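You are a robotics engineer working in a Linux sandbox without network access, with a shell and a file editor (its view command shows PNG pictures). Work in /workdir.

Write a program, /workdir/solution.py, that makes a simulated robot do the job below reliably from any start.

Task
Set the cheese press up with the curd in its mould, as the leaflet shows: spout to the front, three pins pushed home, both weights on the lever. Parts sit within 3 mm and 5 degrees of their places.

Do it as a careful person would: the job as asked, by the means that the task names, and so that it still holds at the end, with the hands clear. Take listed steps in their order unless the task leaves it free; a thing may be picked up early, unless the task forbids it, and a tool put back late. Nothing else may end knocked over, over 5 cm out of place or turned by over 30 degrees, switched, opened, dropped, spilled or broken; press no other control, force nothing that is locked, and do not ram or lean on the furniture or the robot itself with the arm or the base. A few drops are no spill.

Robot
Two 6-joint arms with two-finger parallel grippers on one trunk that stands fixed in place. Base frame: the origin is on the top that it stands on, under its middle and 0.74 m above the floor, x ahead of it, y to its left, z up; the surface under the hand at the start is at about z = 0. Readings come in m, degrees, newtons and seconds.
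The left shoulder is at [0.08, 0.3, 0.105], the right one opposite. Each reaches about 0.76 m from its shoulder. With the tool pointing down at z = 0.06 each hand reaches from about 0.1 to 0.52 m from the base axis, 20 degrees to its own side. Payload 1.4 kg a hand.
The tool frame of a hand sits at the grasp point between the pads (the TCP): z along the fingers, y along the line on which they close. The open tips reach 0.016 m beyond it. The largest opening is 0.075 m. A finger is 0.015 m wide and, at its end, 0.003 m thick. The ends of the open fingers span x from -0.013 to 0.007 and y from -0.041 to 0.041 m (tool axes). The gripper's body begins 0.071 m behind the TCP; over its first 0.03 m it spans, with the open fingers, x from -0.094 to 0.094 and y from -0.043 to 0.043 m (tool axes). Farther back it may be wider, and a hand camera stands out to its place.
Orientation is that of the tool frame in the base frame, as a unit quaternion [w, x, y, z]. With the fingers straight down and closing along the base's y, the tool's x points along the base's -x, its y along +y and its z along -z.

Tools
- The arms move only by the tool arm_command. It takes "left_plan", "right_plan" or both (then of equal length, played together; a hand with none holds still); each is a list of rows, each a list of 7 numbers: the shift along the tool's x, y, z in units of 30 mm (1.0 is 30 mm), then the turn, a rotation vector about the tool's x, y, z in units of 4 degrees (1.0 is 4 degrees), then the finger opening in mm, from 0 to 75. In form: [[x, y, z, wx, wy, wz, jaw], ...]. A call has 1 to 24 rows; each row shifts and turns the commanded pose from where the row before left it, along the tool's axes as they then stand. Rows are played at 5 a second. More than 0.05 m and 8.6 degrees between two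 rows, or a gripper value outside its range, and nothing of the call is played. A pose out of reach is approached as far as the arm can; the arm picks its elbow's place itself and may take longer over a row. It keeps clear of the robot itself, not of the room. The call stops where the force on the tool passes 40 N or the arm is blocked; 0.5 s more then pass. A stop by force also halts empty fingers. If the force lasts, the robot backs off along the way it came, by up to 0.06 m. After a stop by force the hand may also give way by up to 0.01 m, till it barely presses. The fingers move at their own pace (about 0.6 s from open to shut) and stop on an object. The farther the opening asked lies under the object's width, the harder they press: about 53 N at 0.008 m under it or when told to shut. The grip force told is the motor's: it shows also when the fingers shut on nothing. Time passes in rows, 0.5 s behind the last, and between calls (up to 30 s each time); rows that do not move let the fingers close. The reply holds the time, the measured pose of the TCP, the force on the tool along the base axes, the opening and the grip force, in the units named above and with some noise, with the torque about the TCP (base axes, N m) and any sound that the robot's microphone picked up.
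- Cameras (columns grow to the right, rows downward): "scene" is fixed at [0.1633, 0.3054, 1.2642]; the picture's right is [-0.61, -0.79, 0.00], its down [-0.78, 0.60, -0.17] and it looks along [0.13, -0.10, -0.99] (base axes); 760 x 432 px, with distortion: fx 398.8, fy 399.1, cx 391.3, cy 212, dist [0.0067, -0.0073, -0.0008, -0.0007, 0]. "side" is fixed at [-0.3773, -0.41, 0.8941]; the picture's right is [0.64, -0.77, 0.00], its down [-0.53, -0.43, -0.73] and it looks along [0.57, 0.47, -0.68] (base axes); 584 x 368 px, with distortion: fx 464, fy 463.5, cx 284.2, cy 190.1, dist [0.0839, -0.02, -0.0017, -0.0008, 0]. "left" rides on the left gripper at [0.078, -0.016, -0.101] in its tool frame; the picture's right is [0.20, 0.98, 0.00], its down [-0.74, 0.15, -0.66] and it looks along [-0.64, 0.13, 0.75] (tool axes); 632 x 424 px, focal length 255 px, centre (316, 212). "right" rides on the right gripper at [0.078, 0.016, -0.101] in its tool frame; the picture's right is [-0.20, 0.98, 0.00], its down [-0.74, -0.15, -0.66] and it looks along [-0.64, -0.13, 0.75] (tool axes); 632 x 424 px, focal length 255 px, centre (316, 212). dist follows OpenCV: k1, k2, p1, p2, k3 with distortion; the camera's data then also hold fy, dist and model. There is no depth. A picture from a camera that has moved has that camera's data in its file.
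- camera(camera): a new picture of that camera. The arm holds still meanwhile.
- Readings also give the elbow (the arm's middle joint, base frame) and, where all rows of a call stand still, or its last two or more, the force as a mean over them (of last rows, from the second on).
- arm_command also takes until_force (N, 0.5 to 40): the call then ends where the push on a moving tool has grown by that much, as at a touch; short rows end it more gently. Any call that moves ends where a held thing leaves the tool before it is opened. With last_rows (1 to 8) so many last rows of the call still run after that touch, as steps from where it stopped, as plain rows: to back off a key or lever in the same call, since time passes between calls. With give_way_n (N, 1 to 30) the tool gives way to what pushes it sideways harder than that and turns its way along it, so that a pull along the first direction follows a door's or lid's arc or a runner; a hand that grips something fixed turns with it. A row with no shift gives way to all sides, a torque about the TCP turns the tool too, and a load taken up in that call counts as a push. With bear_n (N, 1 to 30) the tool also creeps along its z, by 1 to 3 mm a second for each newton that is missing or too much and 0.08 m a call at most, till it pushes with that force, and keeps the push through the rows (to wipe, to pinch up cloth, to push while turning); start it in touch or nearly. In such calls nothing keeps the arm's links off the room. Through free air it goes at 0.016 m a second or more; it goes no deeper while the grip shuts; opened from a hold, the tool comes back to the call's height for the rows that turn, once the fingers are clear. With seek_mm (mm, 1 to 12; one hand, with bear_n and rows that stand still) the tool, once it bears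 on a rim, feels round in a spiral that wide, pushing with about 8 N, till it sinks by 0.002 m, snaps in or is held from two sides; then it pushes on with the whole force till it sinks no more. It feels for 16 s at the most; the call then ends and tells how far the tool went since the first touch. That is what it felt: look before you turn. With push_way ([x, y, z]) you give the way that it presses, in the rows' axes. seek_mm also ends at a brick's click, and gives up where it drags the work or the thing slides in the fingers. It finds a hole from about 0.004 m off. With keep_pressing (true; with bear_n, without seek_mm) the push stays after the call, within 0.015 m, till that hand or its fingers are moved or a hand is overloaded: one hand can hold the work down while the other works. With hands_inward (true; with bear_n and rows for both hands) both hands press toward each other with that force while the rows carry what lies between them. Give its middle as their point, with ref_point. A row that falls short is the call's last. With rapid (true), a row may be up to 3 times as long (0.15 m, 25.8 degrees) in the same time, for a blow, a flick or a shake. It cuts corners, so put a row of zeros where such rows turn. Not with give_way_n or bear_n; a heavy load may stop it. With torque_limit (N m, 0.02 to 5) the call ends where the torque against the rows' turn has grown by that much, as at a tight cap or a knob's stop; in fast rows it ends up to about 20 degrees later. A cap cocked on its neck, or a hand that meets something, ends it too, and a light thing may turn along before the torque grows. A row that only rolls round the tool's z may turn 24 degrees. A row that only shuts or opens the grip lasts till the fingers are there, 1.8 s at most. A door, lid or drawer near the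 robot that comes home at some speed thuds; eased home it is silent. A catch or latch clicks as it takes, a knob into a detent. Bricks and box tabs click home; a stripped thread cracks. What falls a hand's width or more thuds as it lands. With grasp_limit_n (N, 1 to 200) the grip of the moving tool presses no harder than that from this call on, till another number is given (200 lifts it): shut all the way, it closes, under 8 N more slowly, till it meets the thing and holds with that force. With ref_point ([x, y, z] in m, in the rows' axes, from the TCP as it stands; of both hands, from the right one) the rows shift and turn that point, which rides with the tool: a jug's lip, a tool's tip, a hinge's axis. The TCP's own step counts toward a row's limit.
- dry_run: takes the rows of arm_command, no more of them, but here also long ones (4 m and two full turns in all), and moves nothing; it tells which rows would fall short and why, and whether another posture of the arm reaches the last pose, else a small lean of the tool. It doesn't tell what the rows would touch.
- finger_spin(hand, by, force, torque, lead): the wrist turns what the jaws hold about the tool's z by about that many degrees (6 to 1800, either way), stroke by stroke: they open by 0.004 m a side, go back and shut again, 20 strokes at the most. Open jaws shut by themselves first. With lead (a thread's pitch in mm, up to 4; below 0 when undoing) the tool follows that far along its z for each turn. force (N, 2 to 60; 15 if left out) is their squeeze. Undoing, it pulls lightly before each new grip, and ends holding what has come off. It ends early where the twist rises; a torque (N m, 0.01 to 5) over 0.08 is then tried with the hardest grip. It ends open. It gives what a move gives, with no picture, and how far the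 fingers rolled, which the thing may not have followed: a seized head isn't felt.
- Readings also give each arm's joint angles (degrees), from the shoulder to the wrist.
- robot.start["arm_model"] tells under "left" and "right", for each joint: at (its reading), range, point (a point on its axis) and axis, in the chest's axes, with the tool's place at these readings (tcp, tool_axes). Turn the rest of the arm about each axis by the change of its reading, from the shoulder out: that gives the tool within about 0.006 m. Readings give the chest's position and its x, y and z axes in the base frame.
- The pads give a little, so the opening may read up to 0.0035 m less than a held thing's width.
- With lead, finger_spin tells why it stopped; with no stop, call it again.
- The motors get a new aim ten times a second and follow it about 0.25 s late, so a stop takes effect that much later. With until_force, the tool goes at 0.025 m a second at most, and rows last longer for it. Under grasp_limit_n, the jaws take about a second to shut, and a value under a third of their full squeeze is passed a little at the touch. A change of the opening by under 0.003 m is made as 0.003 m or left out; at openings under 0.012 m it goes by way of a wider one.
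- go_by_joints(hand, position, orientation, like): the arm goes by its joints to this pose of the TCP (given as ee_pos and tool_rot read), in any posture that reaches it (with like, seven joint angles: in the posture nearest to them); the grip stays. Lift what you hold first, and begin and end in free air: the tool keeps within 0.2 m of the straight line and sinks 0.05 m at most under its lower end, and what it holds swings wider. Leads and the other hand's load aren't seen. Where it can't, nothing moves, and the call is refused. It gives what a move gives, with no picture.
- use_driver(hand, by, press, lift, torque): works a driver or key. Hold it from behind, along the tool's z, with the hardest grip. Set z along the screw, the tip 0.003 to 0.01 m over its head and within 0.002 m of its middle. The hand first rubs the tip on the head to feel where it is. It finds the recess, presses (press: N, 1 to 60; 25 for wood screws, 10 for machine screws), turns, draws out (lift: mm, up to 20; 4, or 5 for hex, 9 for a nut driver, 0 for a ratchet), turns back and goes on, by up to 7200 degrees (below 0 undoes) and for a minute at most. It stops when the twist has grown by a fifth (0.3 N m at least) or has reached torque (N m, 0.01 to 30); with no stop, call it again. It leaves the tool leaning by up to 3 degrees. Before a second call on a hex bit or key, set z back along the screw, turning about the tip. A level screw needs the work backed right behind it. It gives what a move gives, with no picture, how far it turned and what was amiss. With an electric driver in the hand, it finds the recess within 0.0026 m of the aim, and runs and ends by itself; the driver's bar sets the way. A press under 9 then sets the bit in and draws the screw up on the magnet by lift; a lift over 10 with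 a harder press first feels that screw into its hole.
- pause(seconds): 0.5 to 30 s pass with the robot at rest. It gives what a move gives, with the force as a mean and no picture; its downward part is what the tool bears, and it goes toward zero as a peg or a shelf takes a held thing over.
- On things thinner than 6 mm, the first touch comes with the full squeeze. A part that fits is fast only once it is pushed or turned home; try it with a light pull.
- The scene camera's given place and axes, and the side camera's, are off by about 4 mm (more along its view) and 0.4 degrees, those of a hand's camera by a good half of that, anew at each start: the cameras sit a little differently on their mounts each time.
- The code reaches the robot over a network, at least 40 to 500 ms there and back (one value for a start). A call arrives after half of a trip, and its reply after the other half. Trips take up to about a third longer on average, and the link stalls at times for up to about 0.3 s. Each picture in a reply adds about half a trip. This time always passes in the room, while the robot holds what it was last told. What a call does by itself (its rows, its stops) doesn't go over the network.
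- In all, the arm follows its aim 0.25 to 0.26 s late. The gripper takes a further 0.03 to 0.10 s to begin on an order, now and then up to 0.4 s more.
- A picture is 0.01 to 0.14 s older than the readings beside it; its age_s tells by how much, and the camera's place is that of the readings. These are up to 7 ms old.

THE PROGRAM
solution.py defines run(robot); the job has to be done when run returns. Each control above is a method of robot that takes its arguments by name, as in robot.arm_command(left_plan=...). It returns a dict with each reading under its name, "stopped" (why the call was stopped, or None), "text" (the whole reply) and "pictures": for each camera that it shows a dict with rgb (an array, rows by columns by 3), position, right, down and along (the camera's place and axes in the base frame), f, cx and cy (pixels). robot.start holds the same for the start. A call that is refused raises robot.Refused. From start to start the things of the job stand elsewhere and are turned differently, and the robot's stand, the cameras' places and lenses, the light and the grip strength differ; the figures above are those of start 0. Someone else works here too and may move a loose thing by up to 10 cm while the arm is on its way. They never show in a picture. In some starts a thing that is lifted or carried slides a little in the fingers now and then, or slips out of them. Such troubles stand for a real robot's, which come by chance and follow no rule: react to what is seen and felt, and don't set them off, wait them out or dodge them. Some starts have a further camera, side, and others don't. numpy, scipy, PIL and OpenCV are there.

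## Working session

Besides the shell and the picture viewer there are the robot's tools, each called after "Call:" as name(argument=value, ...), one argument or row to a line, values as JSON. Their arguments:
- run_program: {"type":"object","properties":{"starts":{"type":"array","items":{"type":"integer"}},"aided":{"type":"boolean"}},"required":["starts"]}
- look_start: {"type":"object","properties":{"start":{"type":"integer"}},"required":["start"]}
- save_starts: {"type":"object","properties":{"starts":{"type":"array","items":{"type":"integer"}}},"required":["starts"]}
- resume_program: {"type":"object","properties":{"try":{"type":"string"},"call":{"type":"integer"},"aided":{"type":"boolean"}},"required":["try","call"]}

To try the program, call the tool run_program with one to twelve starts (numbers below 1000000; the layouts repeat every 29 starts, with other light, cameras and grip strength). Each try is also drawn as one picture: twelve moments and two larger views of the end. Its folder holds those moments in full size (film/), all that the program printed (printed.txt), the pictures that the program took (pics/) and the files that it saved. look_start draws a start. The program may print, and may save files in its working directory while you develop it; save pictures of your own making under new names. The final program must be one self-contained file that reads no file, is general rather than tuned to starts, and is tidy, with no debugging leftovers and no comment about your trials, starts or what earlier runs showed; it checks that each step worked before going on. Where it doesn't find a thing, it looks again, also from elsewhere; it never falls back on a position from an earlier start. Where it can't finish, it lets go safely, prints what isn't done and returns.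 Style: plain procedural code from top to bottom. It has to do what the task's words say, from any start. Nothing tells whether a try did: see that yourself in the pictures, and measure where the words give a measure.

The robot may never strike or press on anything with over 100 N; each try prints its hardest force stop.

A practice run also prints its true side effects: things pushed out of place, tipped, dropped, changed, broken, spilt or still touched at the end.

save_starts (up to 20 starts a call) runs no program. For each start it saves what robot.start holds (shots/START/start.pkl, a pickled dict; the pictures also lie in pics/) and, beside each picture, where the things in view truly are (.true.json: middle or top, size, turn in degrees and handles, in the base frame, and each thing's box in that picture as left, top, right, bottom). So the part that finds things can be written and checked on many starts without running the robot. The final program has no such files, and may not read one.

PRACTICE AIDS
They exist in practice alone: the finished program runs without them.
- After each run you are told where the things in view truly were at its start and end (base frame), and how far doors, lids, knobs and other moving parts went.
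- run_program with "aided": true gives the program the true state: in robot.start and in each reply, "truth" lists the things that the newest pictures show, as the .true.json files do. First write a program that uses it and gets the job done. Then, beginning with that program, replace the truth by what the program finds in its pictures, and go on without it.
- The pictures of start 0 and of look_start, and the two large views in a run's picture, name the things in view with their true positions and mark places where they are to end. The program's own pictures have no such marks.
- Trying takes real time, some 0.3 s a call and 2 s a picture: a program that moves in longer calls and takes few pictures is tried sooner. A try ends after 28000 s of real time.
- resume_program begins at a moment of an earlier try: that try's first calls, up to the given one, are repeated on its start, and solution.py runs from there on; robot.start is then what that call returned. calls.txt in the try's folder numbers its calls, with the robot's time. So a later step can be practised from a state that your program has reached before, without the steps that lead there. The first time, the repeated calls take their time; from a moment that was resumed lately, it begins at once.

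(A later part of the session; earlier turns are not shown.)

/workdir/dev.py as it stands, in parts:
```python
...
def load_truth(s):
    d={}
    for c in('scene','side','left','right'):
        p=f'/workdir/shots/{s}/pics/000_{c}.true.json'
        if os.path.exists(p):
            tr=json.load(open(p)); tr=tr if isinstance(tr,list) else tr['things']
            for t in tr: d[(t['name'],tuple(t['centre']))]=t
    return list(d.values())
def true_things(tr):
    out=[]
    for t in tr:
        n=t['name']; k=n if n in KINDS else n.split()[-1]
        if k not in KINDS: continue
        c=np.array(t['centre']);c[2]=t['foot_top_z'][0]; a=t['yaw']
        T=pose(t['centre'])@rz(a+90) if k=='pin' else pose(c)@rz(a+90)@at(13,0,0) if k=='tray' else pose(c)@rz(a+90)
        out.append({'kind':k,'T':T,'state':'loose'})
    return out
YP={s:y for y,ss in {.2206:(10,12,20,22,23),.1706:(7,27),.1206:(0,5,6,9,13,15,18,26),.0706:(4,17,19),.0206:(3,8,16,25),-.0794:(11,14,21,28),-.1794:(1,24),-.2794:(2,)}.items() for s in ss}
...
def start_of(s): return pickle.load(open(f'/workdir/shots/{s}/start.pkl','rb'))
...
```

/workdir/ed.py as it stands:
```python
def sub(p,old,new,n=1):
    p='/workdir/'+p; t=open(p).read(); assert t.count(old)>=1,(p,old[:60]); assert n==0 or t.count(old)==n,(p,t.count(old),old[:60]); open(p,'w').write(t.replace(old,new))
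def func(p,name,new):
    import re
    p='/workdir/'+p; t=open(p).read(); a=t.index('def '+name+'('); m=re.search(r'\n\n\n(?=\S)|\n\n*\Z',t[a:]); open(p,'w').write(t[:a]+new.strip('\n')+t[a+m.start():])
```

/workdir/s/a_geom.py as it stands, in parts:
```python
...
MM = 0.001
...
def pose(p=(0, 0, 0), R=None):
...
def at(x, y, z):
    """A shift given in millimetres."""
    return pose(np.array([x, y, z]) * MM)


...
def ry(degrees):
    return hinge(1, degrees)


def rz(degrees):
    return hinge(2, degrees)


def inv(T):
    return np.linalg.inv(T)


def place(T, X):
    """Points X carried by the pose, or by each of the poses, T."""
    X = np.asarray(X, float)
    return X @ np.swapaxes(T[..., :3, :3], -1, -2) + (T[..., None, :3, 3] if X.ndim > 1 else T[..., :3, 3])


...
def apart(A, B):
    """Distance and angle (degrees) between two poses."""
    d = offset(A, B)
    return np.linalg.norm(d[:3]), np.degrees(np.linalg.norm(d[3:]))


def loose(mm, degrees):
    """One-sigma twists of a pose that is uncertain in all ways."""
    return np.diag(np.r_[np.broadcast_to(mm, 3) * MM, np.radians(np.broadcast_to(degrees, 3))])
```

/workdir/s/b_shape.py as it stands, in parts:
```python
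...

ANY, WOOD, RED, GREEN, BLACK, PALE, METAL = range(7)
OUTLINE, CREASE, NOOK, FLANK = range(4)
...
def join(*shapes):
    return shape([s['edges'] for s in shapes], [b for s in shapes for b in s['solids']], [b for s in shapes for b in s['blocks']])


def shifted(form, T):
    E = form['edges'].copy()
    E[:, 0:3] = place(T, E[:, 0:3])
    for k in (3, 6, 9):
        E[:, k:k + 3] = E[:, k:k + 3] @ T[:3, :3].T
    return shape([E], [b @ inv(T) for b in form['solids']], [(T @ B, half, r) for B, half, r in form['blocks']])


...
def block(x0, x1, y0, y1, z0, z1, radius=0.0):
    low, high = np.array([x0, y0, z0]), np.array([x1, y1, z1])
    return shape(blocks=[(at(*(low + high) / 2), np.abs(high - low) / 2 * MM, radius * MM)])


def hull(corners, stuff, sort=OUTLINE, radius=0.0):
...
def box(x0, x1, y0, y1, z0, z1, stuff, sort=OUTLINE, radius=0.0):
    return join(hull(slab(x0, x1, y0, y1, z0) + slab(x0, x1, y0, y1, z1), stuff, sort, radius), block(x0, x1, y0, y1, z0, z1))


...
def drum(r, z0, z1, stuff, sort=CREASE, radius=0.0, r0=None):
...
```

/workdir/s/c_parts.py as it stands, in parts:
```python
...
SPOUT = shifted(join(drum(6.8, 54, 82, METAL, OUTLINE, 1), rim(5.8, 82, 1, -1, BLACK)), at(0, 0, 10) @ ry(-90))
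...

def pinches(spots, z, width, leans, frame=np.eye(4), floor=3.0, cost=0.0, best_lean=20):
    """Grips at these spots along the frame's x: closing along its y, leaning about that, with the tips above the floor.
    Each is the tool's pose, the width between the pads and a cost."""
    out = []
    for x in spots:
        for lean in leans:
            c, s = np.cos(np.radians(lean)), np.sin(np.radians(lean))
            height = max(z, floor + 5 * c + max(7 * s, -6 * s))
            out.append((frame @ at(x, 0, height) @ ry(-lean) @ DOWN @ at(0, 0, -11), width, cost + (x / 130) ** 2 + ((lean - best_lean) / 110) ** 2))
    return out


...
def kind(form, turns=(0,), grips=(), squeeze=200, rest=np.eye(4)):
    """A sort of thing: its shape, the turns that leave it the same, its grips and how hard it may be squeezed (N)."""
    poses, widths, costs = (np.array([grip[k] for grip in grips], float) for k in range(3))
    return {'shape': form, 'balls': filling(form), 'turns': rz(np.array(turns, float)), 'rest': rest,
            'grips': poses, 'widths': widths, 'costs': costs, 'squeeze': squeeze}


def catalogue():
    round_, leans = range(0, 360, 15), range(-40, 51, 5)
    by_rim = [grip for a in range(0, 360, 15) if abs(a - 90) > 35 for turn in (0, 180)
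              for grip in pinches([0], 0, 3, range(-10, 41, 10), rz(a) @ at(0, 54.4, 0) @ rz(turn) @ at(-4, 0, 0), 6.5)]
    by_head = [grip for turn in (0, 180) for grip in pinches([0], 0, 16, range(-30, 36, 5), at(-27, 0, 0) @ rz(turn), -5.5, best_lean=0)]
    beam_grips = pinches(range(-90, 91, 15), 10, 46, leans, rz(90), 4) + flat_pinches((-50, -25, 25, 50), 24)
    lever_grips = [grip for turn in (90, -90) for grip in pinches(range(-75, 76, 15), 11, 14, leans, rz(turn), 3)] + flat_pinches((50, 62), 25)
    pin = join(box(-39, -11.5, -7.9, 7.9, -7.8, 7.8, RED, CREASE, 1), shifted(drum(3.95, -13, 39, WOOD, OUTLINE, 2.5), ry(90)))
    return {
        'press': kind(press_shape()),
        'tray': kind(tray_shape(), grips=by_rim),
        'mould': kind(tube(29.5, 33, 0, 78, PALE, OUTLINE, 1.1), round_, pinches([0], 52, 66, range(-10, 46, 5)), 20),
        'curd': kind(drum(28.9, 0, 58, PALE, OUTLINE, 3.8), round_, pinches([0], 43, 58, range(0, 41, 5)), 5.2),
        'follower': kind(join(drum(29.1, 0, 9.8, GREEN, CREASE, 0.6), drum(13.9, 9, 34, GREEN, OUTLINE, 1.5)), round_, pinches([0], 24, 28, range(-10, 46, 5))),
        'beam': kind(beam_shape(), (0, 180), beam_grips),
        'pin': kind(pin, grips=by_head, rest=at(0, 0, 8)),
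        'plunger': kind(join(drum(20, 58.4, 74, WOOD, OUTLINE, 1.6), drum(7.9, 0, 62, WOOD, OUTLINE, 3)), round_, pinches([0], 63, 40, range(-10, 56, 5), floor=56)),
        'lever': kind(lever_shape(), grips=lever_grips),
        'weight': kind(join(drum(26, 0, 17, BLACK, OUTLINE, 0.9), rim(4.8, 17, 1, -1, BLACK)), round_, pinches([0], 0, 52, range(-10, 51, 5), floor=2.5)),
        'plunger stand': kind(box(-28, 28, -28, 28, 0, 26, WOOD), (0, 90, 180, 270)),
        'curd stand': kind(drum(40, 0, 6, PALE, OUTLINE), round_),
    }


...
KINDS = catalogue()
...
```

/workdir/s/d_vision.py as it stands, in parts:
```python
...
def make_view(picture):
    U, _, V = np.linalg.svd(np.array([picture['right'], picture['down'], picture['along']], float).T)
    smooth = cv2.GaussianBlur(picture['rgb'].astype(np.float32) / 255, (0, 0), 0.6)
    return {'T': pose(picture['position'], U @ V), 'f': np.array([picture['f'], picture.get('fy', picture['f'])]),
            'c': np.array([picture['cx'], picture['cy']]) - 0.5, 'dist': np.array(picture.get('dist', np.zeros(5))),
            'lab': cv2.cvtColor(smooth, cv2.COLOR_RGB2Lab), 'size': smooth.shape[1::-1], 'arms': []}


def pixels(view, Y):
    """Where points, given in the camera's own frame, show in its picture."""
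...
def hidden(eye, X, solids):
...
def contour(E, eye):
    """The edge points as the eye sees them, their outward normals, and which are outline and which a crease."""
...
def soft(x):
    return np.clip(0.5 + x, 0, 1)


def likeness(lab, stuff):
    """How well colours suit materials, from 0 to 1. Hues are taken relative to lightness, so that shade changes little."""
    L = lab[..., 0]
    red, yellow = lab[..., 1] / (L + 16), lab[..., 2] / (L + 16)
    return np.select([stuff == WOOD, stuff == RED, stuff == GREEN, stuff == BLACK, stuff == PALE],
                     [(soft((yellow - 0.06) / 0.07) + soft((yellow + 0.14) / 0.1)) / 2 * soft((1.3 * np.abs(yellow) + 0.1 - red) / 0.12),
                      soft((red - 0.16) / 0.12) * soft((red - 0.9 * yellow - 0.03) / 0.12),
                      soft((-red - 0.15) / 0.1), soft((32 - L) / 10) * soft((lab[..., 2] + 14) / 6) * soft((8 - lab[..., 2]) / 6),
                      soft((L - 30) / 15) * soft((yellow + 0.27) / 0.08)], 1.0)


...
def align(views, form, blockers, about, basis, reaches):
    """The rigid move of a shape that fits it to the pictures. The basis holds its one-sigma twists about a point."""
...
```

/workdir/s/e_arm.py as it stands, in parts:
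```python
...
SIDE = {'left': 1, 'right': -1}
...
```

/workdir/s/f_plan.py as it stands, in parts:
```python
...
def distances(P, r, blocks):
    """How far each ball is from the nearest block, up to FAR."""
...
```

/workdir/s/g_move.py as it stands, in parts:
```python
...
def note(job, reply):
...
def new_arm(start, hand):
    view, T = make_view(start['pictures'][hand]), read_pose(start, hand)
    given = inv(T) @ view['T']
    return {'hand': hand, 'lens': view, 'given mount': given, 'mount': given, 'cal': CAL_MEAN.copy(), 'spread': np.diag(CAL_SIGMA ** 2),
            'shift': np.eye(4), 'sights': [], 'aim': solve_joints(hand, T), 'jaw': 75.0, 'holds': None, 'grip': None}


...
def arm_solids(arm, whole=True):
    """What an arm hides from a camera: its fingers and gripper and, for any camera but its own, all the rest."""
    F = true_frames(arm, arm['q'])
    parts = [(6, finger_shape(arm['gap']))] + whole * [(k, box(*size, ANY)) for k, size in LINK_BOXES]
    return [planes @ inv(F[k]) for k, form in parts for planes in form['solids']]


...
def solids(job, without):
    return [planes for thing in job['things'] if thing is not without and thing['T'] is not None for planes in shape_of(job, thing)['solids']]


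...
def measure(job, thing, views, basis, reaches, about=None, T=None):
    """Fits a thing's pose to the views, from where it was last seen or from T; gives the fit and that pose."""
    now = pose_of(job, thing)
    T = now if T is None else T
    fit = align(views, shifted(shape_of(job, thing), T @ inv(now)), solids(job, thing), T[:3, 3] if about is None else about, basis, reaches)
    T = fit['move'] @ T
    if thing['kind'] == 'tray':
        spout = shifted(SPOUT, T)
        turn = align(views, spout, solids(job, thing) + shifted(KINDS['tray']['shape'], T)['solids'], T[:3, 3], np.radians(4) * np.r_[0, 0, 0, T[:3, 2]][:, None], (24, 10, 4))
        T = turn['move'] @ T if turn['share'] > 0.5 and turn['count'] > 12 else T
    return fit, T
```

```bash
cd /workdir && export OMP_NUM_THREADS=1 && python3 - <<'E'
from ed import *
sub('s/b_shape.py',"ANY, WOOD, RED, GREEN, BLACK, PALE, METAL = range(7)","ANY, WOOD, RED, GREEN, BLACK, PALE, CREAM, METAL, TABLE = range(9)")
sub('s/d_vision.py',"stuff == BLACK, stuff == PALE]","stuff == BLACK, (stuff == PALE) | (stuff == CREAM)]")
sub('s/c_parts.py',"drum(28.9, 0, 58, PALE, OUTLINE, 3.8), round_, pinches([0], 43, 58, range(0, 41, 5)), 5.2)","drum(28.9, 0, 58, CREAM, OUTLINE, 3.8), round_, pinches([0], 43, 58, range(0, 41, 5)), 5.2, at(0, 0, 6))")
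sub('s/c_parts.py',"def pinches(",'''def leaflet_shape():
    sheet = hull([(x, y, z) for y in (-212, 212) for x, z in ((-94, 0), (-92, 0), (57, 262), (59, 262))], PALE)
    return join(sheet, shifted(block(0, 40, -212, 212, 0, 303), at(-94, 0, 0) @ ry(30)), block(0, 97, -212, 212, 0, 160))


def pinches(''')
sub('s/c_parts.py',"        'plunger stand'","        'leaflet': kind(leaflet_shape()),\n        'plunger stand'")
sub('s/g_move.py',"turn['count'] > 12","turn['count'] > 7")
sub('dev.py',"        if k not in KINDS: continue","        if k not in KINDS: continue")
E
cat > s/h_find.py <<'E'
# ---------------------------------------------------------------- finding things

def colour_maps(view):
    """For each material, how much each pixel looks like it rather than like the table."""
    if 'maps' not in view:
        lab = view['lab']
        yellow = lab[..., 2] / (lab[..., 0] + 16)
        table = soft((-0.24 - yellow) / 0.1)
        maps = np.array([likeness(lab, np.array(stuff)) * (1 - table) for stuff in range(TABLE)] + [table])
        maps[BLACK] = likeness(lab, np.array(BLACK))
        maps[CREAM] *= soft(yellow / 0.07) * soft((0.2 - yellow) / 0.07)
        maps[METAL] = maps[PALE] * soft((0.1 - yellow) / 0.07)
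        maps[PALE] *= soft((0.04 - yellow) / 0.07)
        view['maps'] = maps
    return view['maps']


def colour_at(view, stuff, X):
    u, v = np.moveaxis(np.rint(pixels(view, place(inv(view['T']), X))).astype(int), -1, 0)
    inside = (u >= 0) & (u < view['size'][0]) & (v >= 0) & (v < view['size'][1])
    return colour_maps(view)[stuff, v * inside, u * inside] * inside


def outline_score(view, sort, T, blur=1.0, blockers=None):
    """How well the picture shows this sort of thing at the poses T: its colour inside the outline and the table's outside.
    With blockers, for one pose, all of the outline counts that is seen against the table, and else only a sample."""
    form, eye = KINDS[sort]['shape'], view['T'][:3, 3]
    E = form['edges'][form['edges'][:, 13] != NOOK]
    E = E if blockers is not None else E[np.random.default_rng(0).permutation(len(E))[:110]]
    own_eye = place(inv(T), eye)[..., None, :]
    X, out, counted, _ = contour(E, own_eye)
    gap = out * np.maximum(1.4 * np.linalg.norm(X - own_eye, axis=-1, keepdims=True) / view['f'][0], 2 * MM)
    inner, outer, stuff = place(T, X - gap), place(T, X + blur * gap), E[:, 14].astype(int)
    merit = colour_at(view, stuff, inner) * np.maximum(colour_at(view, TABLE, outer), 0.5 - 0.5 * colour_at(view, stuff, outer))
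    least = 1
    if blockers is not None:
        behind = eye + 1.4 * (outer - eye)
        counted &= ~hidden(eye, behind, shifted(form, T)['solids'])
        least = max(0.45 * counted.sum(), 1)
        counted &= ~hidden(eye, behind, blockers)
    return np.sum(merit * counted, -1) / np.maximum(counted.sum(-1), least)


def lying(job, thing, view, T):
    """Fits a thing that lies on the table near T to the picture; gives its score and pose."""
    form, blockers = KINDS[thing['kind']]['shape'], solids(job, thing)
    fit = align([view], shifted(form, T), blockers, T[:3, 3], loose((6, 6, 0.5), (0.05, 0.05, 4)), (7, 4, 3))
    T = fit['move'] @ T
    if any(rival is not thing and rival['T'] is not None and rival['state'] != 'held' and overlap(thing['kind'], T, rival) for rival in job['things']):
        return 0.0, T
    return outline_score(view, thing['kind'], T, blockers=blockers + view['arms']) * (0.6 + 0.4 * fit['share']), T


def overlap(sort, T, rival):
    balls = KINDS[sort]['balls']
    blocks = [(rival['T'] @ B, half, corner) for B, half, corner in KINDS[rival['kind']]['shape']['blocks']]
    return np.mean(distances(place(T, balls[:, :3]), 0.0, blocks) < -1 * MM) > 0.15


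def search(job, thing, view):
    """Where on the table the picture shows a thing, or None: poses are drawn on the pixels of its colour, and the best are bred."""
    K, eye, rng = KINDS[thing['kind']], view['T'][:3, 3], np.random.default_rng(0)
    edges = K['shape']['edges']
    balls = place(K['rest'], K['balls'][:, :3])
    rests, inner = K['rest'], balls[rng.integers(0, len(balls), 400000)]
    X = np.c_[rng.uniform((-0.05, -0.85), (0.75, 0.85), (len(inner), 2)), inner[:, 2]]
    fixed = thing['kind'] in ('press', 'leaflet')
    keep = np.flatnonzero(colour_at(view, RED if thing['kind'] == 'pin' else np.bincount(edges[:, 14].astype(int)).argmax(), X) > 0.4)[:30000]
    keep = keep[~hidden(eye, X[keep] + 0.3 * (X[keep] - eye) * (not fixed), view['arms'] + solids(job, thing) * (thing['kind'] != 'curd stand'))]
    if not len(keep):
        return None
    keep = rng.choice(keep, 3000 if len(K['turns']) > 4 else 16000)
    T = pose(X[keep] * (1, 1, 0)) @ rz(rng.uniform(-1, 1, len(keep)) * (25 if fixed else 180)) @ pose(-inner[keep] * (1, 1, 0)) @ rests
    for blur in (3, 2.2, 1.6, 1.2, 1, 1):
        scores = np.concatenate([outline_score(view, thing['kind'], T[i:i + 2000], blur) for i in range(0, len(T), 2000)])
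        T = T[np.argsort(-scores)]
        best = T[np.sort(np.unique(np.c_[T[:, :2, 3] // 0.03, T[:, 0, 0] > 0] @ (1, 100, 1e4), return_index=True)[1])[:24]]
        T = np.repeat(best, 50, 0)
        centre = pose(T[:, :3, 3])
        T = np.vstack([best, pose(rng.normal(size=(len(T), 3)) * (3, 3, 0) * blur * MM * rng.choice((0.5, 1, 3), (len(T), 1)))
                       @ centre @ rz(rng.normal(size=len(T)) * blur * rng.choice((0.7, 2, 30), len(T), p=(0.5, 0.3, 0.2))) @ inv(centre) @ T])
    score, T = max((lying(job, thing, view, T) for T in best[:8]), key=lambda found: found[0])
    log('search', thing['kind'], score, T[:3, 3] * 1e3)
    return T if score > 0.42 else None


E
cat > t8.py <<'E'
exec(open('dev.py').read())
LAST=[]
def log(*a): LAST.append(a)
ORDER=['press','leaflet','tray','beam','lever','follower','weight','weight','pin','pin','pin','mould','curd','plunger stand','plunger']
for s in map(int,sys.argv[1:]):
    st=start_of(s); job={'arms':{h:new_arm(st,h) for h in SIDE},'things':[{'kind':k,'T':None,'state':'loose'} for k in ORDER]}; note(job,st)
    v=make_view(st['pictures']['scene']); v['arms']=[p for a in job['arms'].values() for p in arm_solids(a)]
    tr=true_things(load_truth(s))+[{'kind':'press','T':pose((.358,YP[s%29],0))}]; out=f'{s}:'; t0=time.time(); used=[]
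    for th in job['things']:
        LAST.clear(); th['T']=T=search(job,th,v); sc=LAST[-1][2] if LAST else 0; c=[t for t in tr if t['kind']==th['kind']]
        if T is None: out+=f' {th["kind"][:4]}-NONE({sc:.1f},hid{max(hidden(v["T"][:3,3],place(t["T"],KINDS[th["kind"]]["balls"][:,:3]),v["arms"]).mean() for t in c):.1f})'; continue
        d,a=min((apart(T@R,t['T']) for t in c for R in KINDS[th['kind']]['turns']),key=lambda e:e[0]*1e3+e[1]*.3); a*=len(KINDS[th['kind']]['turns'])<5
        out+=f' {th["kind"][:4]}-BAD({sc:.2f},{d*1e3:.0f},{a:.0f})' if d>0.022 or a>10 else f' {sc*10:.0f}'
    print(out,f'{time.time()-t0:.0f}s',flush=True)
E
(python3 t8.py 0 1 2 3 4 5 > o1.txt 2>&1 &  python3 t8.py 7 8 10 11 12 20 > o2.txt 2>&1; wait); cat o1.txt o2.txt | tail -20
```

```text
0: pres-NONE(0.1,hid0.0) leaf-NONE(0.4,hid0.2) 8 7 leve-BAD(0.50,11,180) 8 10 10 8 8 7 9 7 plun-NONE(0.0,hid0.0) 7 16s
1: 7 6 8 7 7 10 10 8 8 7 7 9 5 plun-NONE(0.3,hid0.0) 7 16s
2: pres-NONE(0.1,hid0.0) 5 7 5 4 6 10 weig-NONE(0.4,hid1.0) 7 7 6 7 curd-NONE(0.3,hid0.0) plun-NONE(0.4,hid0.0) 5 16s
3: pres-NONE(0.1,hid0.0) 5 tray-BAD(0.75,4,125) 5 5 6 10 10 8 7 7 7 curd-NONE(0.3,hid0.0) plun-NONE(0.4,hid0.0) 6 19s
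4: pres-NONE(0.1,hid0.4) 6 8 6 4 6 10 10 7 6 6 8 curd-NONE(0.4,hid0.7) plun-NONE(0.2,hid0.0) 6 16s
5: 8 leaf-NONE(0.4,hid0.0) 8 8 8 10 weig-BAD(0.68,383,0) weig-BAD(0.66,390,0) 8 8 8 moul-NONE(0.3,hid1.0) 5 plun-NONE(0.3,hid0.0) plun-NONE(0.2,hid1.0) 16s
7: 6 5 8 8 6 8 10 10 7 7 7 moul-NONE(0.3,hid1.0) curd-NONE(0.3,hid0.0) plun-NONE(0.3,hid0.0) 7 16s
8: 7 5 tray-BAD(0.62,14,173) 9 9 9 weig-BAD(0.57,343,0) weig-BAD(0.51,286,0) 9 9 8 10 5 plun-NONE(0.2,hid0.0) 7 16s
10: 6 6 8 6 6 8 10 10 8 8 8 9 curd-NONE(0.3,hid0.0) plun-NONE(0.4,hid0.3) plun-NONE(0.2,hid1.0) 16s
11: 7 leaf-NONE(0.3,hid0.3) tray-NONE(0.4,hid0.0) 6 5 9 10 10 7 pin-NONE(0.2,hid1.0) pin-NONE(0.2,hid1.0) 9 4 5 8 16s
12: pres-BAD(0.50,5,180) 6 tray-BAD(0.51,5,170) 8 8 9 8 weig-BAD(0.56,318,0) 8 8 8 9 7 plun-NONE(0.2,hid0.3) 8 16s
20: pres-NONE(0.1,hid0.4) 5 9 8 7 9 10 9 9 8 8 8 5 4 6 16s
```

```bash
cd /workdir && export OMP_NUM_THREADS=1 && cat > t9.py <<'E'
exec(open('dev.py').read())
import collections
D=collections.defaultdict(list); ims=[]
for s in range(0,40):
    st=start_of(s); job={'arms':{h:new_arm(st,h) for h in SIDE}}; note(job,st)
    v=make_view(st['pictures']['scene']); arms=[p for a in job['arms'].values() for p in arm_solids(a)]; eye=v['T'][:3,3]
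    pts={'curd':[(0,0,58)],'mould':[(31,0,78),(0,31,78),(-31,0,78),(0,0,60)],'plunger stand':[(19,19,26)],'tray':[(0,0,4),(-70,0,14),(45,0,4)],'plunger':[(0,0,74)],'weight':[(14,0,17)]}
    for t in true_things(load_truth(s))+[{'kind':'table','T':pose((0.68,YP[s%29]-0.1,0))}]:
        for i,p in enumerate(pts.get(t['kind'],[(0,0,0)] if t['kind']=='table' else [])):
            X=place(t['T'],np.array([p])*MM)
            if hidden(eye,X,arms)[0]: continue
            u,w=np.rint(pixels(v,place(inv(v['T']),X))[0]).astype(int); L,a,b=v['lab'][w,u]; D[t['kind'],i].append((L,a/(L+16),b/(L+16)))
            if t['kind'] in('curd','plunger stand','mould') and i==0 and s in(2,3,4,7,8,10,11,20): ims.append(cv2.resize(v['rgb'][w-24:w+24,u-24:u+24,::-1],(110,110),interpolation=cv2.INTER_CUBIC))
for k,a in D.items(): print(k,*np.percentile(a,(8,50,92),axis=0).T.round(2))
cv2.imwrite('v/a.png',np.vstack([np.hstack(ims[:10]),np.hstack(ims[10:20])]))
E
python3 t9.py
```

```text
('tray', 0) [74.13 84.43 94.11] [-0.02 -0.01  0.02] [-0.1  -0.05 -0.01]
('tray', 1) [26.96 73.41 91.32] [-0.02 -0.01  0.02] [-0.28 -0.08 -0.03]
('tray', 2) [49.63 67.32 82.52] [-0.03 -0.    0.01] [-0.15 -0.09 -0.04]
('mould', 0) [27.32 56.4  78.35] [-0.02  0.    0.03] [-0.33 -0.11 -0.07]
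('mould', 1) [28.35 58.11 83.69] [-0.02 -0.    0.02] [-0.21 -0.1  -0.04]
('mould', 2) [27.07 58.54 86.61] [-0.03  0.    0.02] [-0.29 -0.09 -0.02]
('curd', 0) [76.49 92.11 99.51] [-0.05 -0.02 -0.  ] [0.03 0.08 0.13]
('plunger', 0) [69.8  81.5  91.99] [-0.01  0.02  0.05] [0.14 0.21 0.31]
('weight', 0) [ 8.19 15.89 24.48] [-0.    0.02  0.05] [-0.25 -0.18 -0.11]
('plunger stand', 0) [20.46 26.14 35.92] [0.05 0.13 0.18] [-0.19  0.05  0.14]
('table', 0) [37.95 42.27 50.15] [-0.03  0.01  0.03] [-0.48 -0.4  -0.33]
('mould', 3) [ 0.41  5.49 16.27] [-0.02  0.02  0.07] [-0.44 -0.31 -0.06]
```

View /workdir/v/a.png

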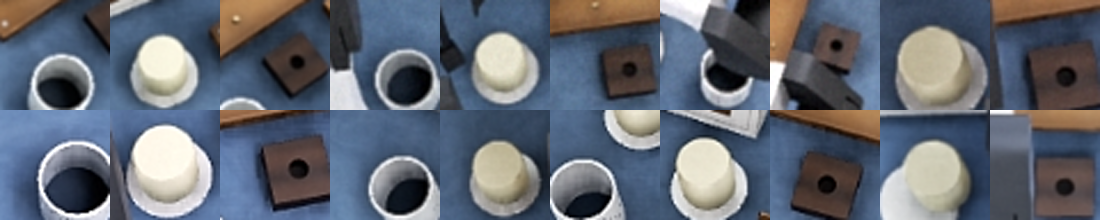

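```bash
cd /workdir && export OMP_NUM_THREADS=1 && python3 - <<'E'
from ed import *
sub('s/b_shape.py',"ANY, WOOD, RED, GREEN, BLACK, PALE, CREAM, METAL, TABLE = range(9)","ANY, WOOD, RED, GREEN, BLACK, PALE, CREAM, METAL, DARK, TABLE = range(10)")
sub('s/c_parts.py',"box(-28, 28, -28, 28, 0, 26, WOOD)","box(-28, 28, -28, 28, 0, 26, DARK)")
E
cat > s/h_find.py <<'E'
# ---------------------------------------------------------------- finding things

def colour_maps(view):
    """For each material, how much each pixel looks like it rather than like the table."""
    if 'maps' not in view:
        lab = view['lab']
        red, yellow = lab[..., 1] / (lab[..., 0] + 16), lab[..., 2] / (lab[..., 0] + 16)
        black = likeness(lab, np.array(BLACK))
        table = soft((-0.24 - yellow) / 0.1) * (1 - black)
        maps = np.array([likeness(lab, np.array(stuff)) * (1 - table) for stuff in range(TABLE)] + [table])
        maps[BLACK] = black * soft((0.1 - red) / 0.06)
        maps[DARK] = np.maximum(soft((45 - lab[..., 0]) / 10) * soft((red - 0.06) / 0.06), 0.7 * black)
        maps[CREAM] *= soft((yellow + 0.01) / 0.07) * soft((0.02 - red) / 0.04)
        maps[METAL] = maps[PALE] * soft((0.1 - yellow) / 0.07)
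        maps[PALE] *= soft((0.03 - yellow) / 0.07)
        view['maps'] = maps
    return view['maps']


def colour_at(view, stuff, X):
    u, v = np.moveaxis(np.rint(pixels(view, place(inv(view['T']), X))).astype(int), -1, 0)
    inside = (u >= 0) & (u < view['size'][0]) & (v >= 0) & (v < view['size'][1])
    return colour_maps(view)[stuff, v * inside, u * inside] * inside


def outline_merits(view, E, T, blur=1.0):
    """For a shape's edge points at the poses T: which are outline, how far the picture shows the material inside
    and the table outside of them, and points that lie behind the outside."""
    eye = view['T'][:3, 3]
    own_eye = place(inv(T), eye)[..., None, :]
    X, out, outline, _ = contour(E, own_eye)
    gap = out * np.maximum(1.4 * np.linalg.norm(X - own_eye, axis=-1, keepdims=True) / view['f'][0], 1.5 * MM)
    inner, outer, stuff = place(T, X - gap), place(T, X + blur * gap), E[:, 14].astype(int)
    beside = np.maximum(colour_at(view, TABLE, outer), np.where(stuff == CREAM, 1, 0.5) * (1 - colour_at(view, stuff, outer)))
    return outline, colour_at(view, stuff, inner) * beside, eye + 1.4 * (outer - eye)


def outline_score(view, form, T, blockers):
    """How well the picture shows a shape at T, from 0 to 1, and which of its edge points stand out against the table."""
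    counted, merit, behind = outline_merits(view, form['edges'], T)
    counted &= ~hidden(view['T'][:3, 3], behind, shifted(form, T)['solids'])
    shown = counted & ~hidden(view['T'][:3, 3], behind, blockers)
    return merit[shown].sum() / max(shown.sum(), 0.45 * counted.sum(), 1), counted


def overlap(sort, T, rival):
    blocks = [(rival['T'] @ B, half, corner) for B, half, corner in KINDS[rival['kind']]['shape']['blocks']]
    return np.mean(distances(place(T, KINDS[sort]['balls'][:, :3]), 0.0, blocks) < -1 * MM) > 0.15


def lying(job, thing, view, T):
    """Fits a thing that lies on the table near T to the picture; gives its score and pose."""
    form, blockers = KINDS[thing['kind']]['shape'], solids(job, thing)
    fit = align([view], shifted(form, T), blockers, T[:3, 3], loose((6, 6, 0.5), (0.05, 0.05, 4)), (7, 4, 3))
    T = fit['move'] @ T
    if any(rival is not thing and rival['T'] is not None and rival['state'] != 'held' and overlap(thing['kind'], T, rival) for rival in job['things']):
        return 0.0, T
    return outline_score(view, form, T, blockers + view['arms'])[0] * (0.4 + 0.6 * fit['share']), T


def drawn_poses(job, thing, view, rng):
    """Random poses of a thing that put some part of it on a pixel of its colour."""
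    K, eye, fixed = KINDS[thing['kind']], view['T'][:3, 3], thing['state'] == 'fixed'
    inner = rng.choice(place(K['rest'], K['balls'][:, :3]), 400000)
    X = np.c_[rng.uniform((0.02, -0.85), (0.75, 0.85), (len(inner), 2)), inner[:, 2]]
    keep = np.flatnonzero(colour_at(view, np.bincount(K['shape']['edges'][:, 14].astype(int)).argmax(), X) > 0.4)[:30000]
    keep = keep[~hidden(eye, X[keep], view['arms'] + solids(job, thing))]
    keep = rng.choice(keep, 4000 if len(K['turns']) > 4 else 14000) if len(keep) else keep
    return pose(X[keep] * (1, 1, 0)) @ rz(rng.uniform(-1, 1, len(keep)) * (25 if fixed else 180)) @ pose(-inner[keep] * (1, 1, 0)) @ K['rest']


def search(job, thing, view):
    """Where on the table the picture shows a thing, or None. The best of many drawn poses are bred for some rounds."""
    form, rng = KINDS[thing['kind']]['shape'], np.random.default_rng(0)
    T = drawn_poses(job, thing, view, rng)
    if not len(T):
        return None
    often = sum(outline_score(view, form, drawn, [])[1] * 1.0 for drawn in T[:12]) ** 2
    E = rng.choice(form['edges'], 80, p=often / often.sum())
    for blur in (3, 2.2, 1.6, 1.2, 1, 1):
        rated = [outline_merits(view, E, T[i:i + 2000], blur) for i in range(0, len(T), 2000)]
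        T = T[np.argsort(np.concatenate([-np.sum(outline * merit, 1) / (outline.sum(1) + 3) for outline, merit, _ in rated]))]
        best = T[np.sort(np.unique(T[:, :2, 3] // 0.03 @ (1, 100), return_index=True)[1])[:24]]
        T = np.repeat(best, 50, 0)
        centre, n = pose(T[:, :3, 3]), len(T)
        turn = rng.normal(size=n) * blur * rng.choice((0.7, 2, 8), n)
        T = np.vstack([best, pose(rng.normal(size=(n, 3)) * (3, 3, 0) * blur * MM * rng.choice((0.5, 1, 3), (n, 1))) @ centre @ rz(turn) @ inv(centre) @ T])
    score, T = max((lying(job, thing, view, T) for T in best[:7]), key=lambda found: found[0])
    score, T = best_turn(job, thing, view, score, T)
    log('search', thing['kind'], score, T[:3, 3] * 1e3)
    return T if score > {'press': 0.3, 'leaflet': 0.2, 'weight': 0.72}.get(thing['kind'], 0.42) else None


def best_turn(job, thing, view, score, T):
    """The tray and the lever look much the same when they are turned round; this tries those turns."""
    turns = {'tray': np.arange(0, 360, 4.0), 'lever': np.array([0.0, 180])}.get(thing['kind'])
    if turns is None:
        return score, T
    tried = T @ rz(turns)
    if thing['kind'] == 'tray':
        outline, merit, _ = outline_merits(view, SPOUT['edges'], tried)
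        return lying(job, thing, view, tried[np.argmax(np.sum(outline * merit, 1))])
    return max((lying(job, thing, view, T) for T in tried), key=lambda found: found[0])


E
sed -i "s/'state':'loose'} for k in ORDER/'state':'fixed' if k in('press','leaflet') else 'loose'} for k in ORDER/; s/out+=f' {th\[\"kind\"\]\[:4\]}-BAD({sc:.2f},/out+=f' {th[\"kind\"][:4]}-BAD({sc:.2f},/; s/'plunger stand','plunger'\]/'plunger','plunger stand']/" t8.py
(python3 t8.py 0 1 2 3 4 5 > o1.txt 2>&1 &  python3 t8.py 7 8 10 11 12 20 > o2.txt 2>&1; wait); cat o1.txt o2.txt | tail -20
```

```text
0: 5 3 6 6 leve-NONE(0.4,hid0.0) 8 10 9 7 7 6 6 9 6 7 13s
1: 6 6 7 beam-NONE(0.4,hid0.1) 7 10 9 weig-NONE(0.7,hid0.0) 8 7 6 9 7 7 8 13s
2: 5 4 5 beam-NONE(0.1,hid0.1) leve-NONE(0.4,hid0.0) 6 10 weig-NONE(0.4,hid1.0) 6 5 6 6 curd-BAD(0.51,367,0) 5 plun-NONE(0.4,hid0.0) 12s
3: 4 4 6 5 leve-NONE(0.1,hid0.3) 6 8 weig-NONE(0.6,hid0.7) 7 6 5 7 curd-BAD(0.59,343,0) 4 plun-NONE(0.4,hid0.0) 12s
4: 5 4 6 5 leve-NONE(0.4,hid0.0) 6 7 weig-NONE(0.7,hid0.0) 6 5 5 7 curd-BAD(0.42,353,0) 5 plun-NONE(0.2,hid0.0) 12s
5: 7 3 6 8 7 10 10 10 8 7 7 6 8 plun-NONE(0.4,hid1.0) 6 12s
7: 6 4 5 6 leve-NONE(0.3,hid0.0) 7 10 10 7 7 7 moul-NONE(0.2,hid1.0) 6 6 6 12s
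8: 7 5 6 7 7 8 weig-NONE(0.4,hid1.0) weig-NONE(0.4,hid1.0) 8 8 6 9 7 7 9 12s
10: 6 5 6 5 5 6 10 10 7 7 7 7 4 plun-BAD(0.47,328,0) 6 12s
11: 6 2 5 5 leve-NONE(0.1,hid0.4) 9 10 10 pin-NONE(0.4,hid1.0) pin-NONE(0.4,hid1.0) pin-NONE(0.4,hid1.0) 9 5 8 7 13s
12: pres-NONE(0.1,hid0.4) 6 7 7 8 9 7 weig-NONE(0.7,hid0.0) 8 8 7 9 9 9 9 11s
20: 6 5 8 8 6 9 10 9 8 8 8 moul-NONE(0.3,hid0.9) 7 6 7 12s
```

```bash
cd /workdir && export OMP_NUM_THREADS=1 && cat > t10.py <<'E'
exec(open('dev.py').read())
ims=[]
for s in(3,4):
    st=start_of(s); v=make_view(st['pictures']['scene']); M=colour_maps(v); c=pixels(v,place(inv(v['T']),np.array([0.35,YP[s]-0.08,0]))).astype(int)
    a=np.hstack([np.pad(x,((150,150),(230,230),(0,0)))[c[1]+20:c[1]+280,c[0]+10:c[0]+450] for x in(v['rgb'][...,::-1],(255*np.dstack([M[TABLE],M[CREAM],M[WOOD]])).astype(np.uint8))]); ims.append(cv2.resize(a,None,fx=1.45,fy=1.45))
cv2.imwrite('v/a.png',np.vstack(ims))
E
python3 t10.py
```

```text
(no output)
```

View /workdir/v/a.png

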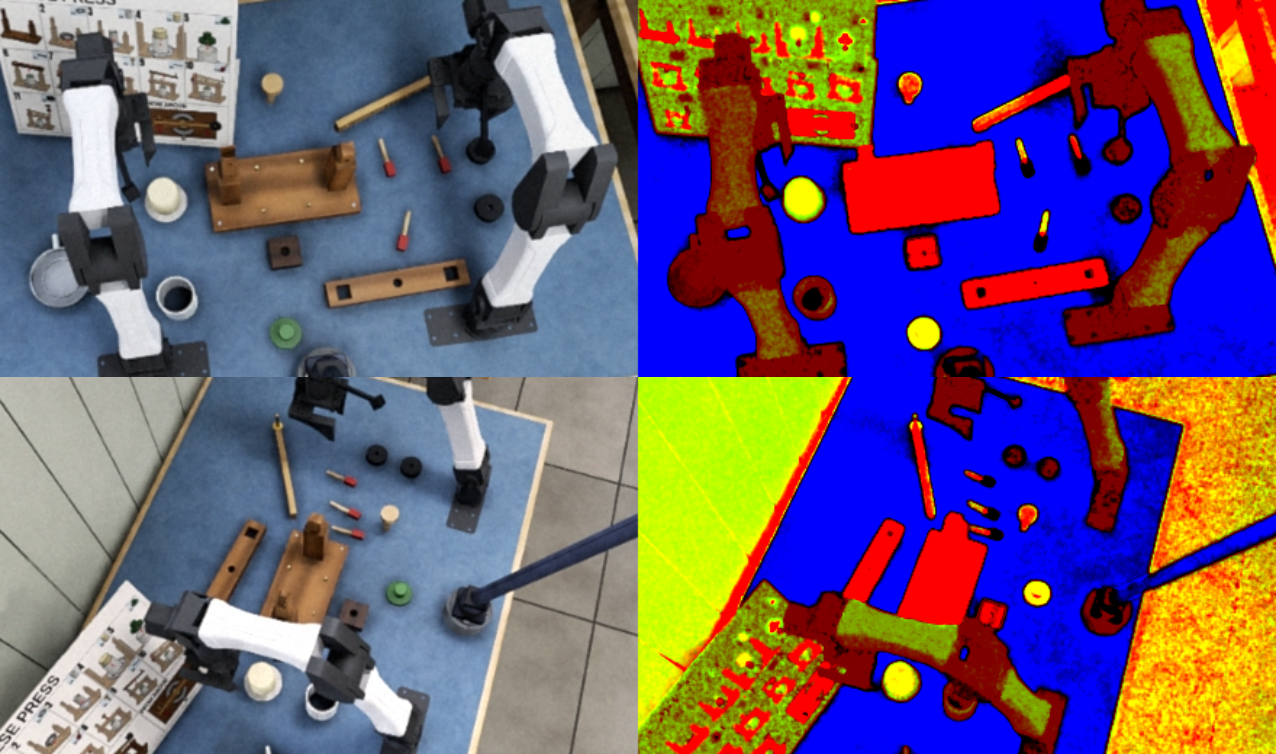

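```bash
cd /workdir && export OMP_NUM_THREADS=1 && python3 - <<'E'
from ed import *
sub('s/h_find.py',"soft((0.02 - red) / 0.04)","soft((0.05 - np.abs(red + 0.03)) / 0.04)")
sub('s/h_find.py',"""    inner, outer, stuff = place(T, X - gap), place(T, X + blur * gap), E[:, 14].astype(int)
    beside = np.maximum(colour_at(view, TABLE, outer), np.where(stuff == CREAM, 1, 0.5) * (1 - colour_at(view, stuff, outer)))
""","""    inner, outer, stuff = place(T, X - gap), place(T, X + (1 + blur) * gap), E[:, 14].astype(int)
    around = colour_at(view, TABLE, place(T, X + out * 18 * MM))
    beside = np.maximum(colour_at(view, TABLE, outer), (0.3 + 0.6 * around) * (1 - colour_at(view, stuff, outer)))
""")
sub('s/h_find.py',"(3, 2.2, 1.6, 1.2, 1, 1)","(3, 2.2, 1.6, 1.2, 0.9, 0.7)")
sub('s/h_find.py',"'weight': 0.72}.get(thing['kind'], 0.42)","'weight': 0.75}.get(thing['kind'], 0.5)")
E
(python3 t8.py 0 1 2 3 4 5 > o1.txt 2>&1 &  python3 t8.py 7 8 10 11 12 20 > o2.txt 2>&1; wait); cat o1.txt o2.txt | tail -20
```

```text
0: 8 5 7 8 7 8 10 9 8 8 8 moul-NONE(0.2,hid0.7) 8 8 9 13s
1: 8 6 8 7 8 10 9 weig-NONE(0.7,hid0.0) 8 8 8 9 5 9 9 13s
2: 7 6 7 6 8 9 10 weig-NONE(0.3,hid1.0) 9 8 7 9 6 7 6 13s
3: 7 5 7 9 leve-BAD(0.54,41,0) 9 9 9 9 9 8 8 6 8 7 14s
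4: 7 4 8 8 7 9 9 9 8 8 8 8 curd-NONE(0.4,hid0.7) 9 8 13s
5: 7 3 7 9 8 10 10 10 8 8 8 moul-NONE(0.2,hid1.0) 7 plun-BAD(0.64,447,0) 7 14s
7: 8 5 7 8 8 8 10 10 9 8 9 moul-NONE(0.3,hid1.0) 6 9 8 13s
8: 9 5 6 9 9 9 weig-NONE(0.6,hid1.0) weig-NONE(0.6,hid1.0) 9 9 8 9 7 8 10 13s
10: 8 5 7 8 8 10 10 10 9 9 9 8 5 plun-BAD(0.66,328,0) 9 14s
11: 8 leaf-NONE(0.1,hid0.3) 6 8 8 10 10 10 6 pin-NONE(0.0,hid1.0) pin-NONE(0.0,hid1.0) 9 6 9 9 13s
12: 7 6 7 8 8 8 weig-NONE(0.7,hid0.0) weig-NONE(0.7,hid0.0) 8 8 7 8 7 8 9 13s
20: 9 5 8 10 8 9 10 8 9 9 9 moul-NONE(0.4,hid0.9) 6 9 8 14s
```

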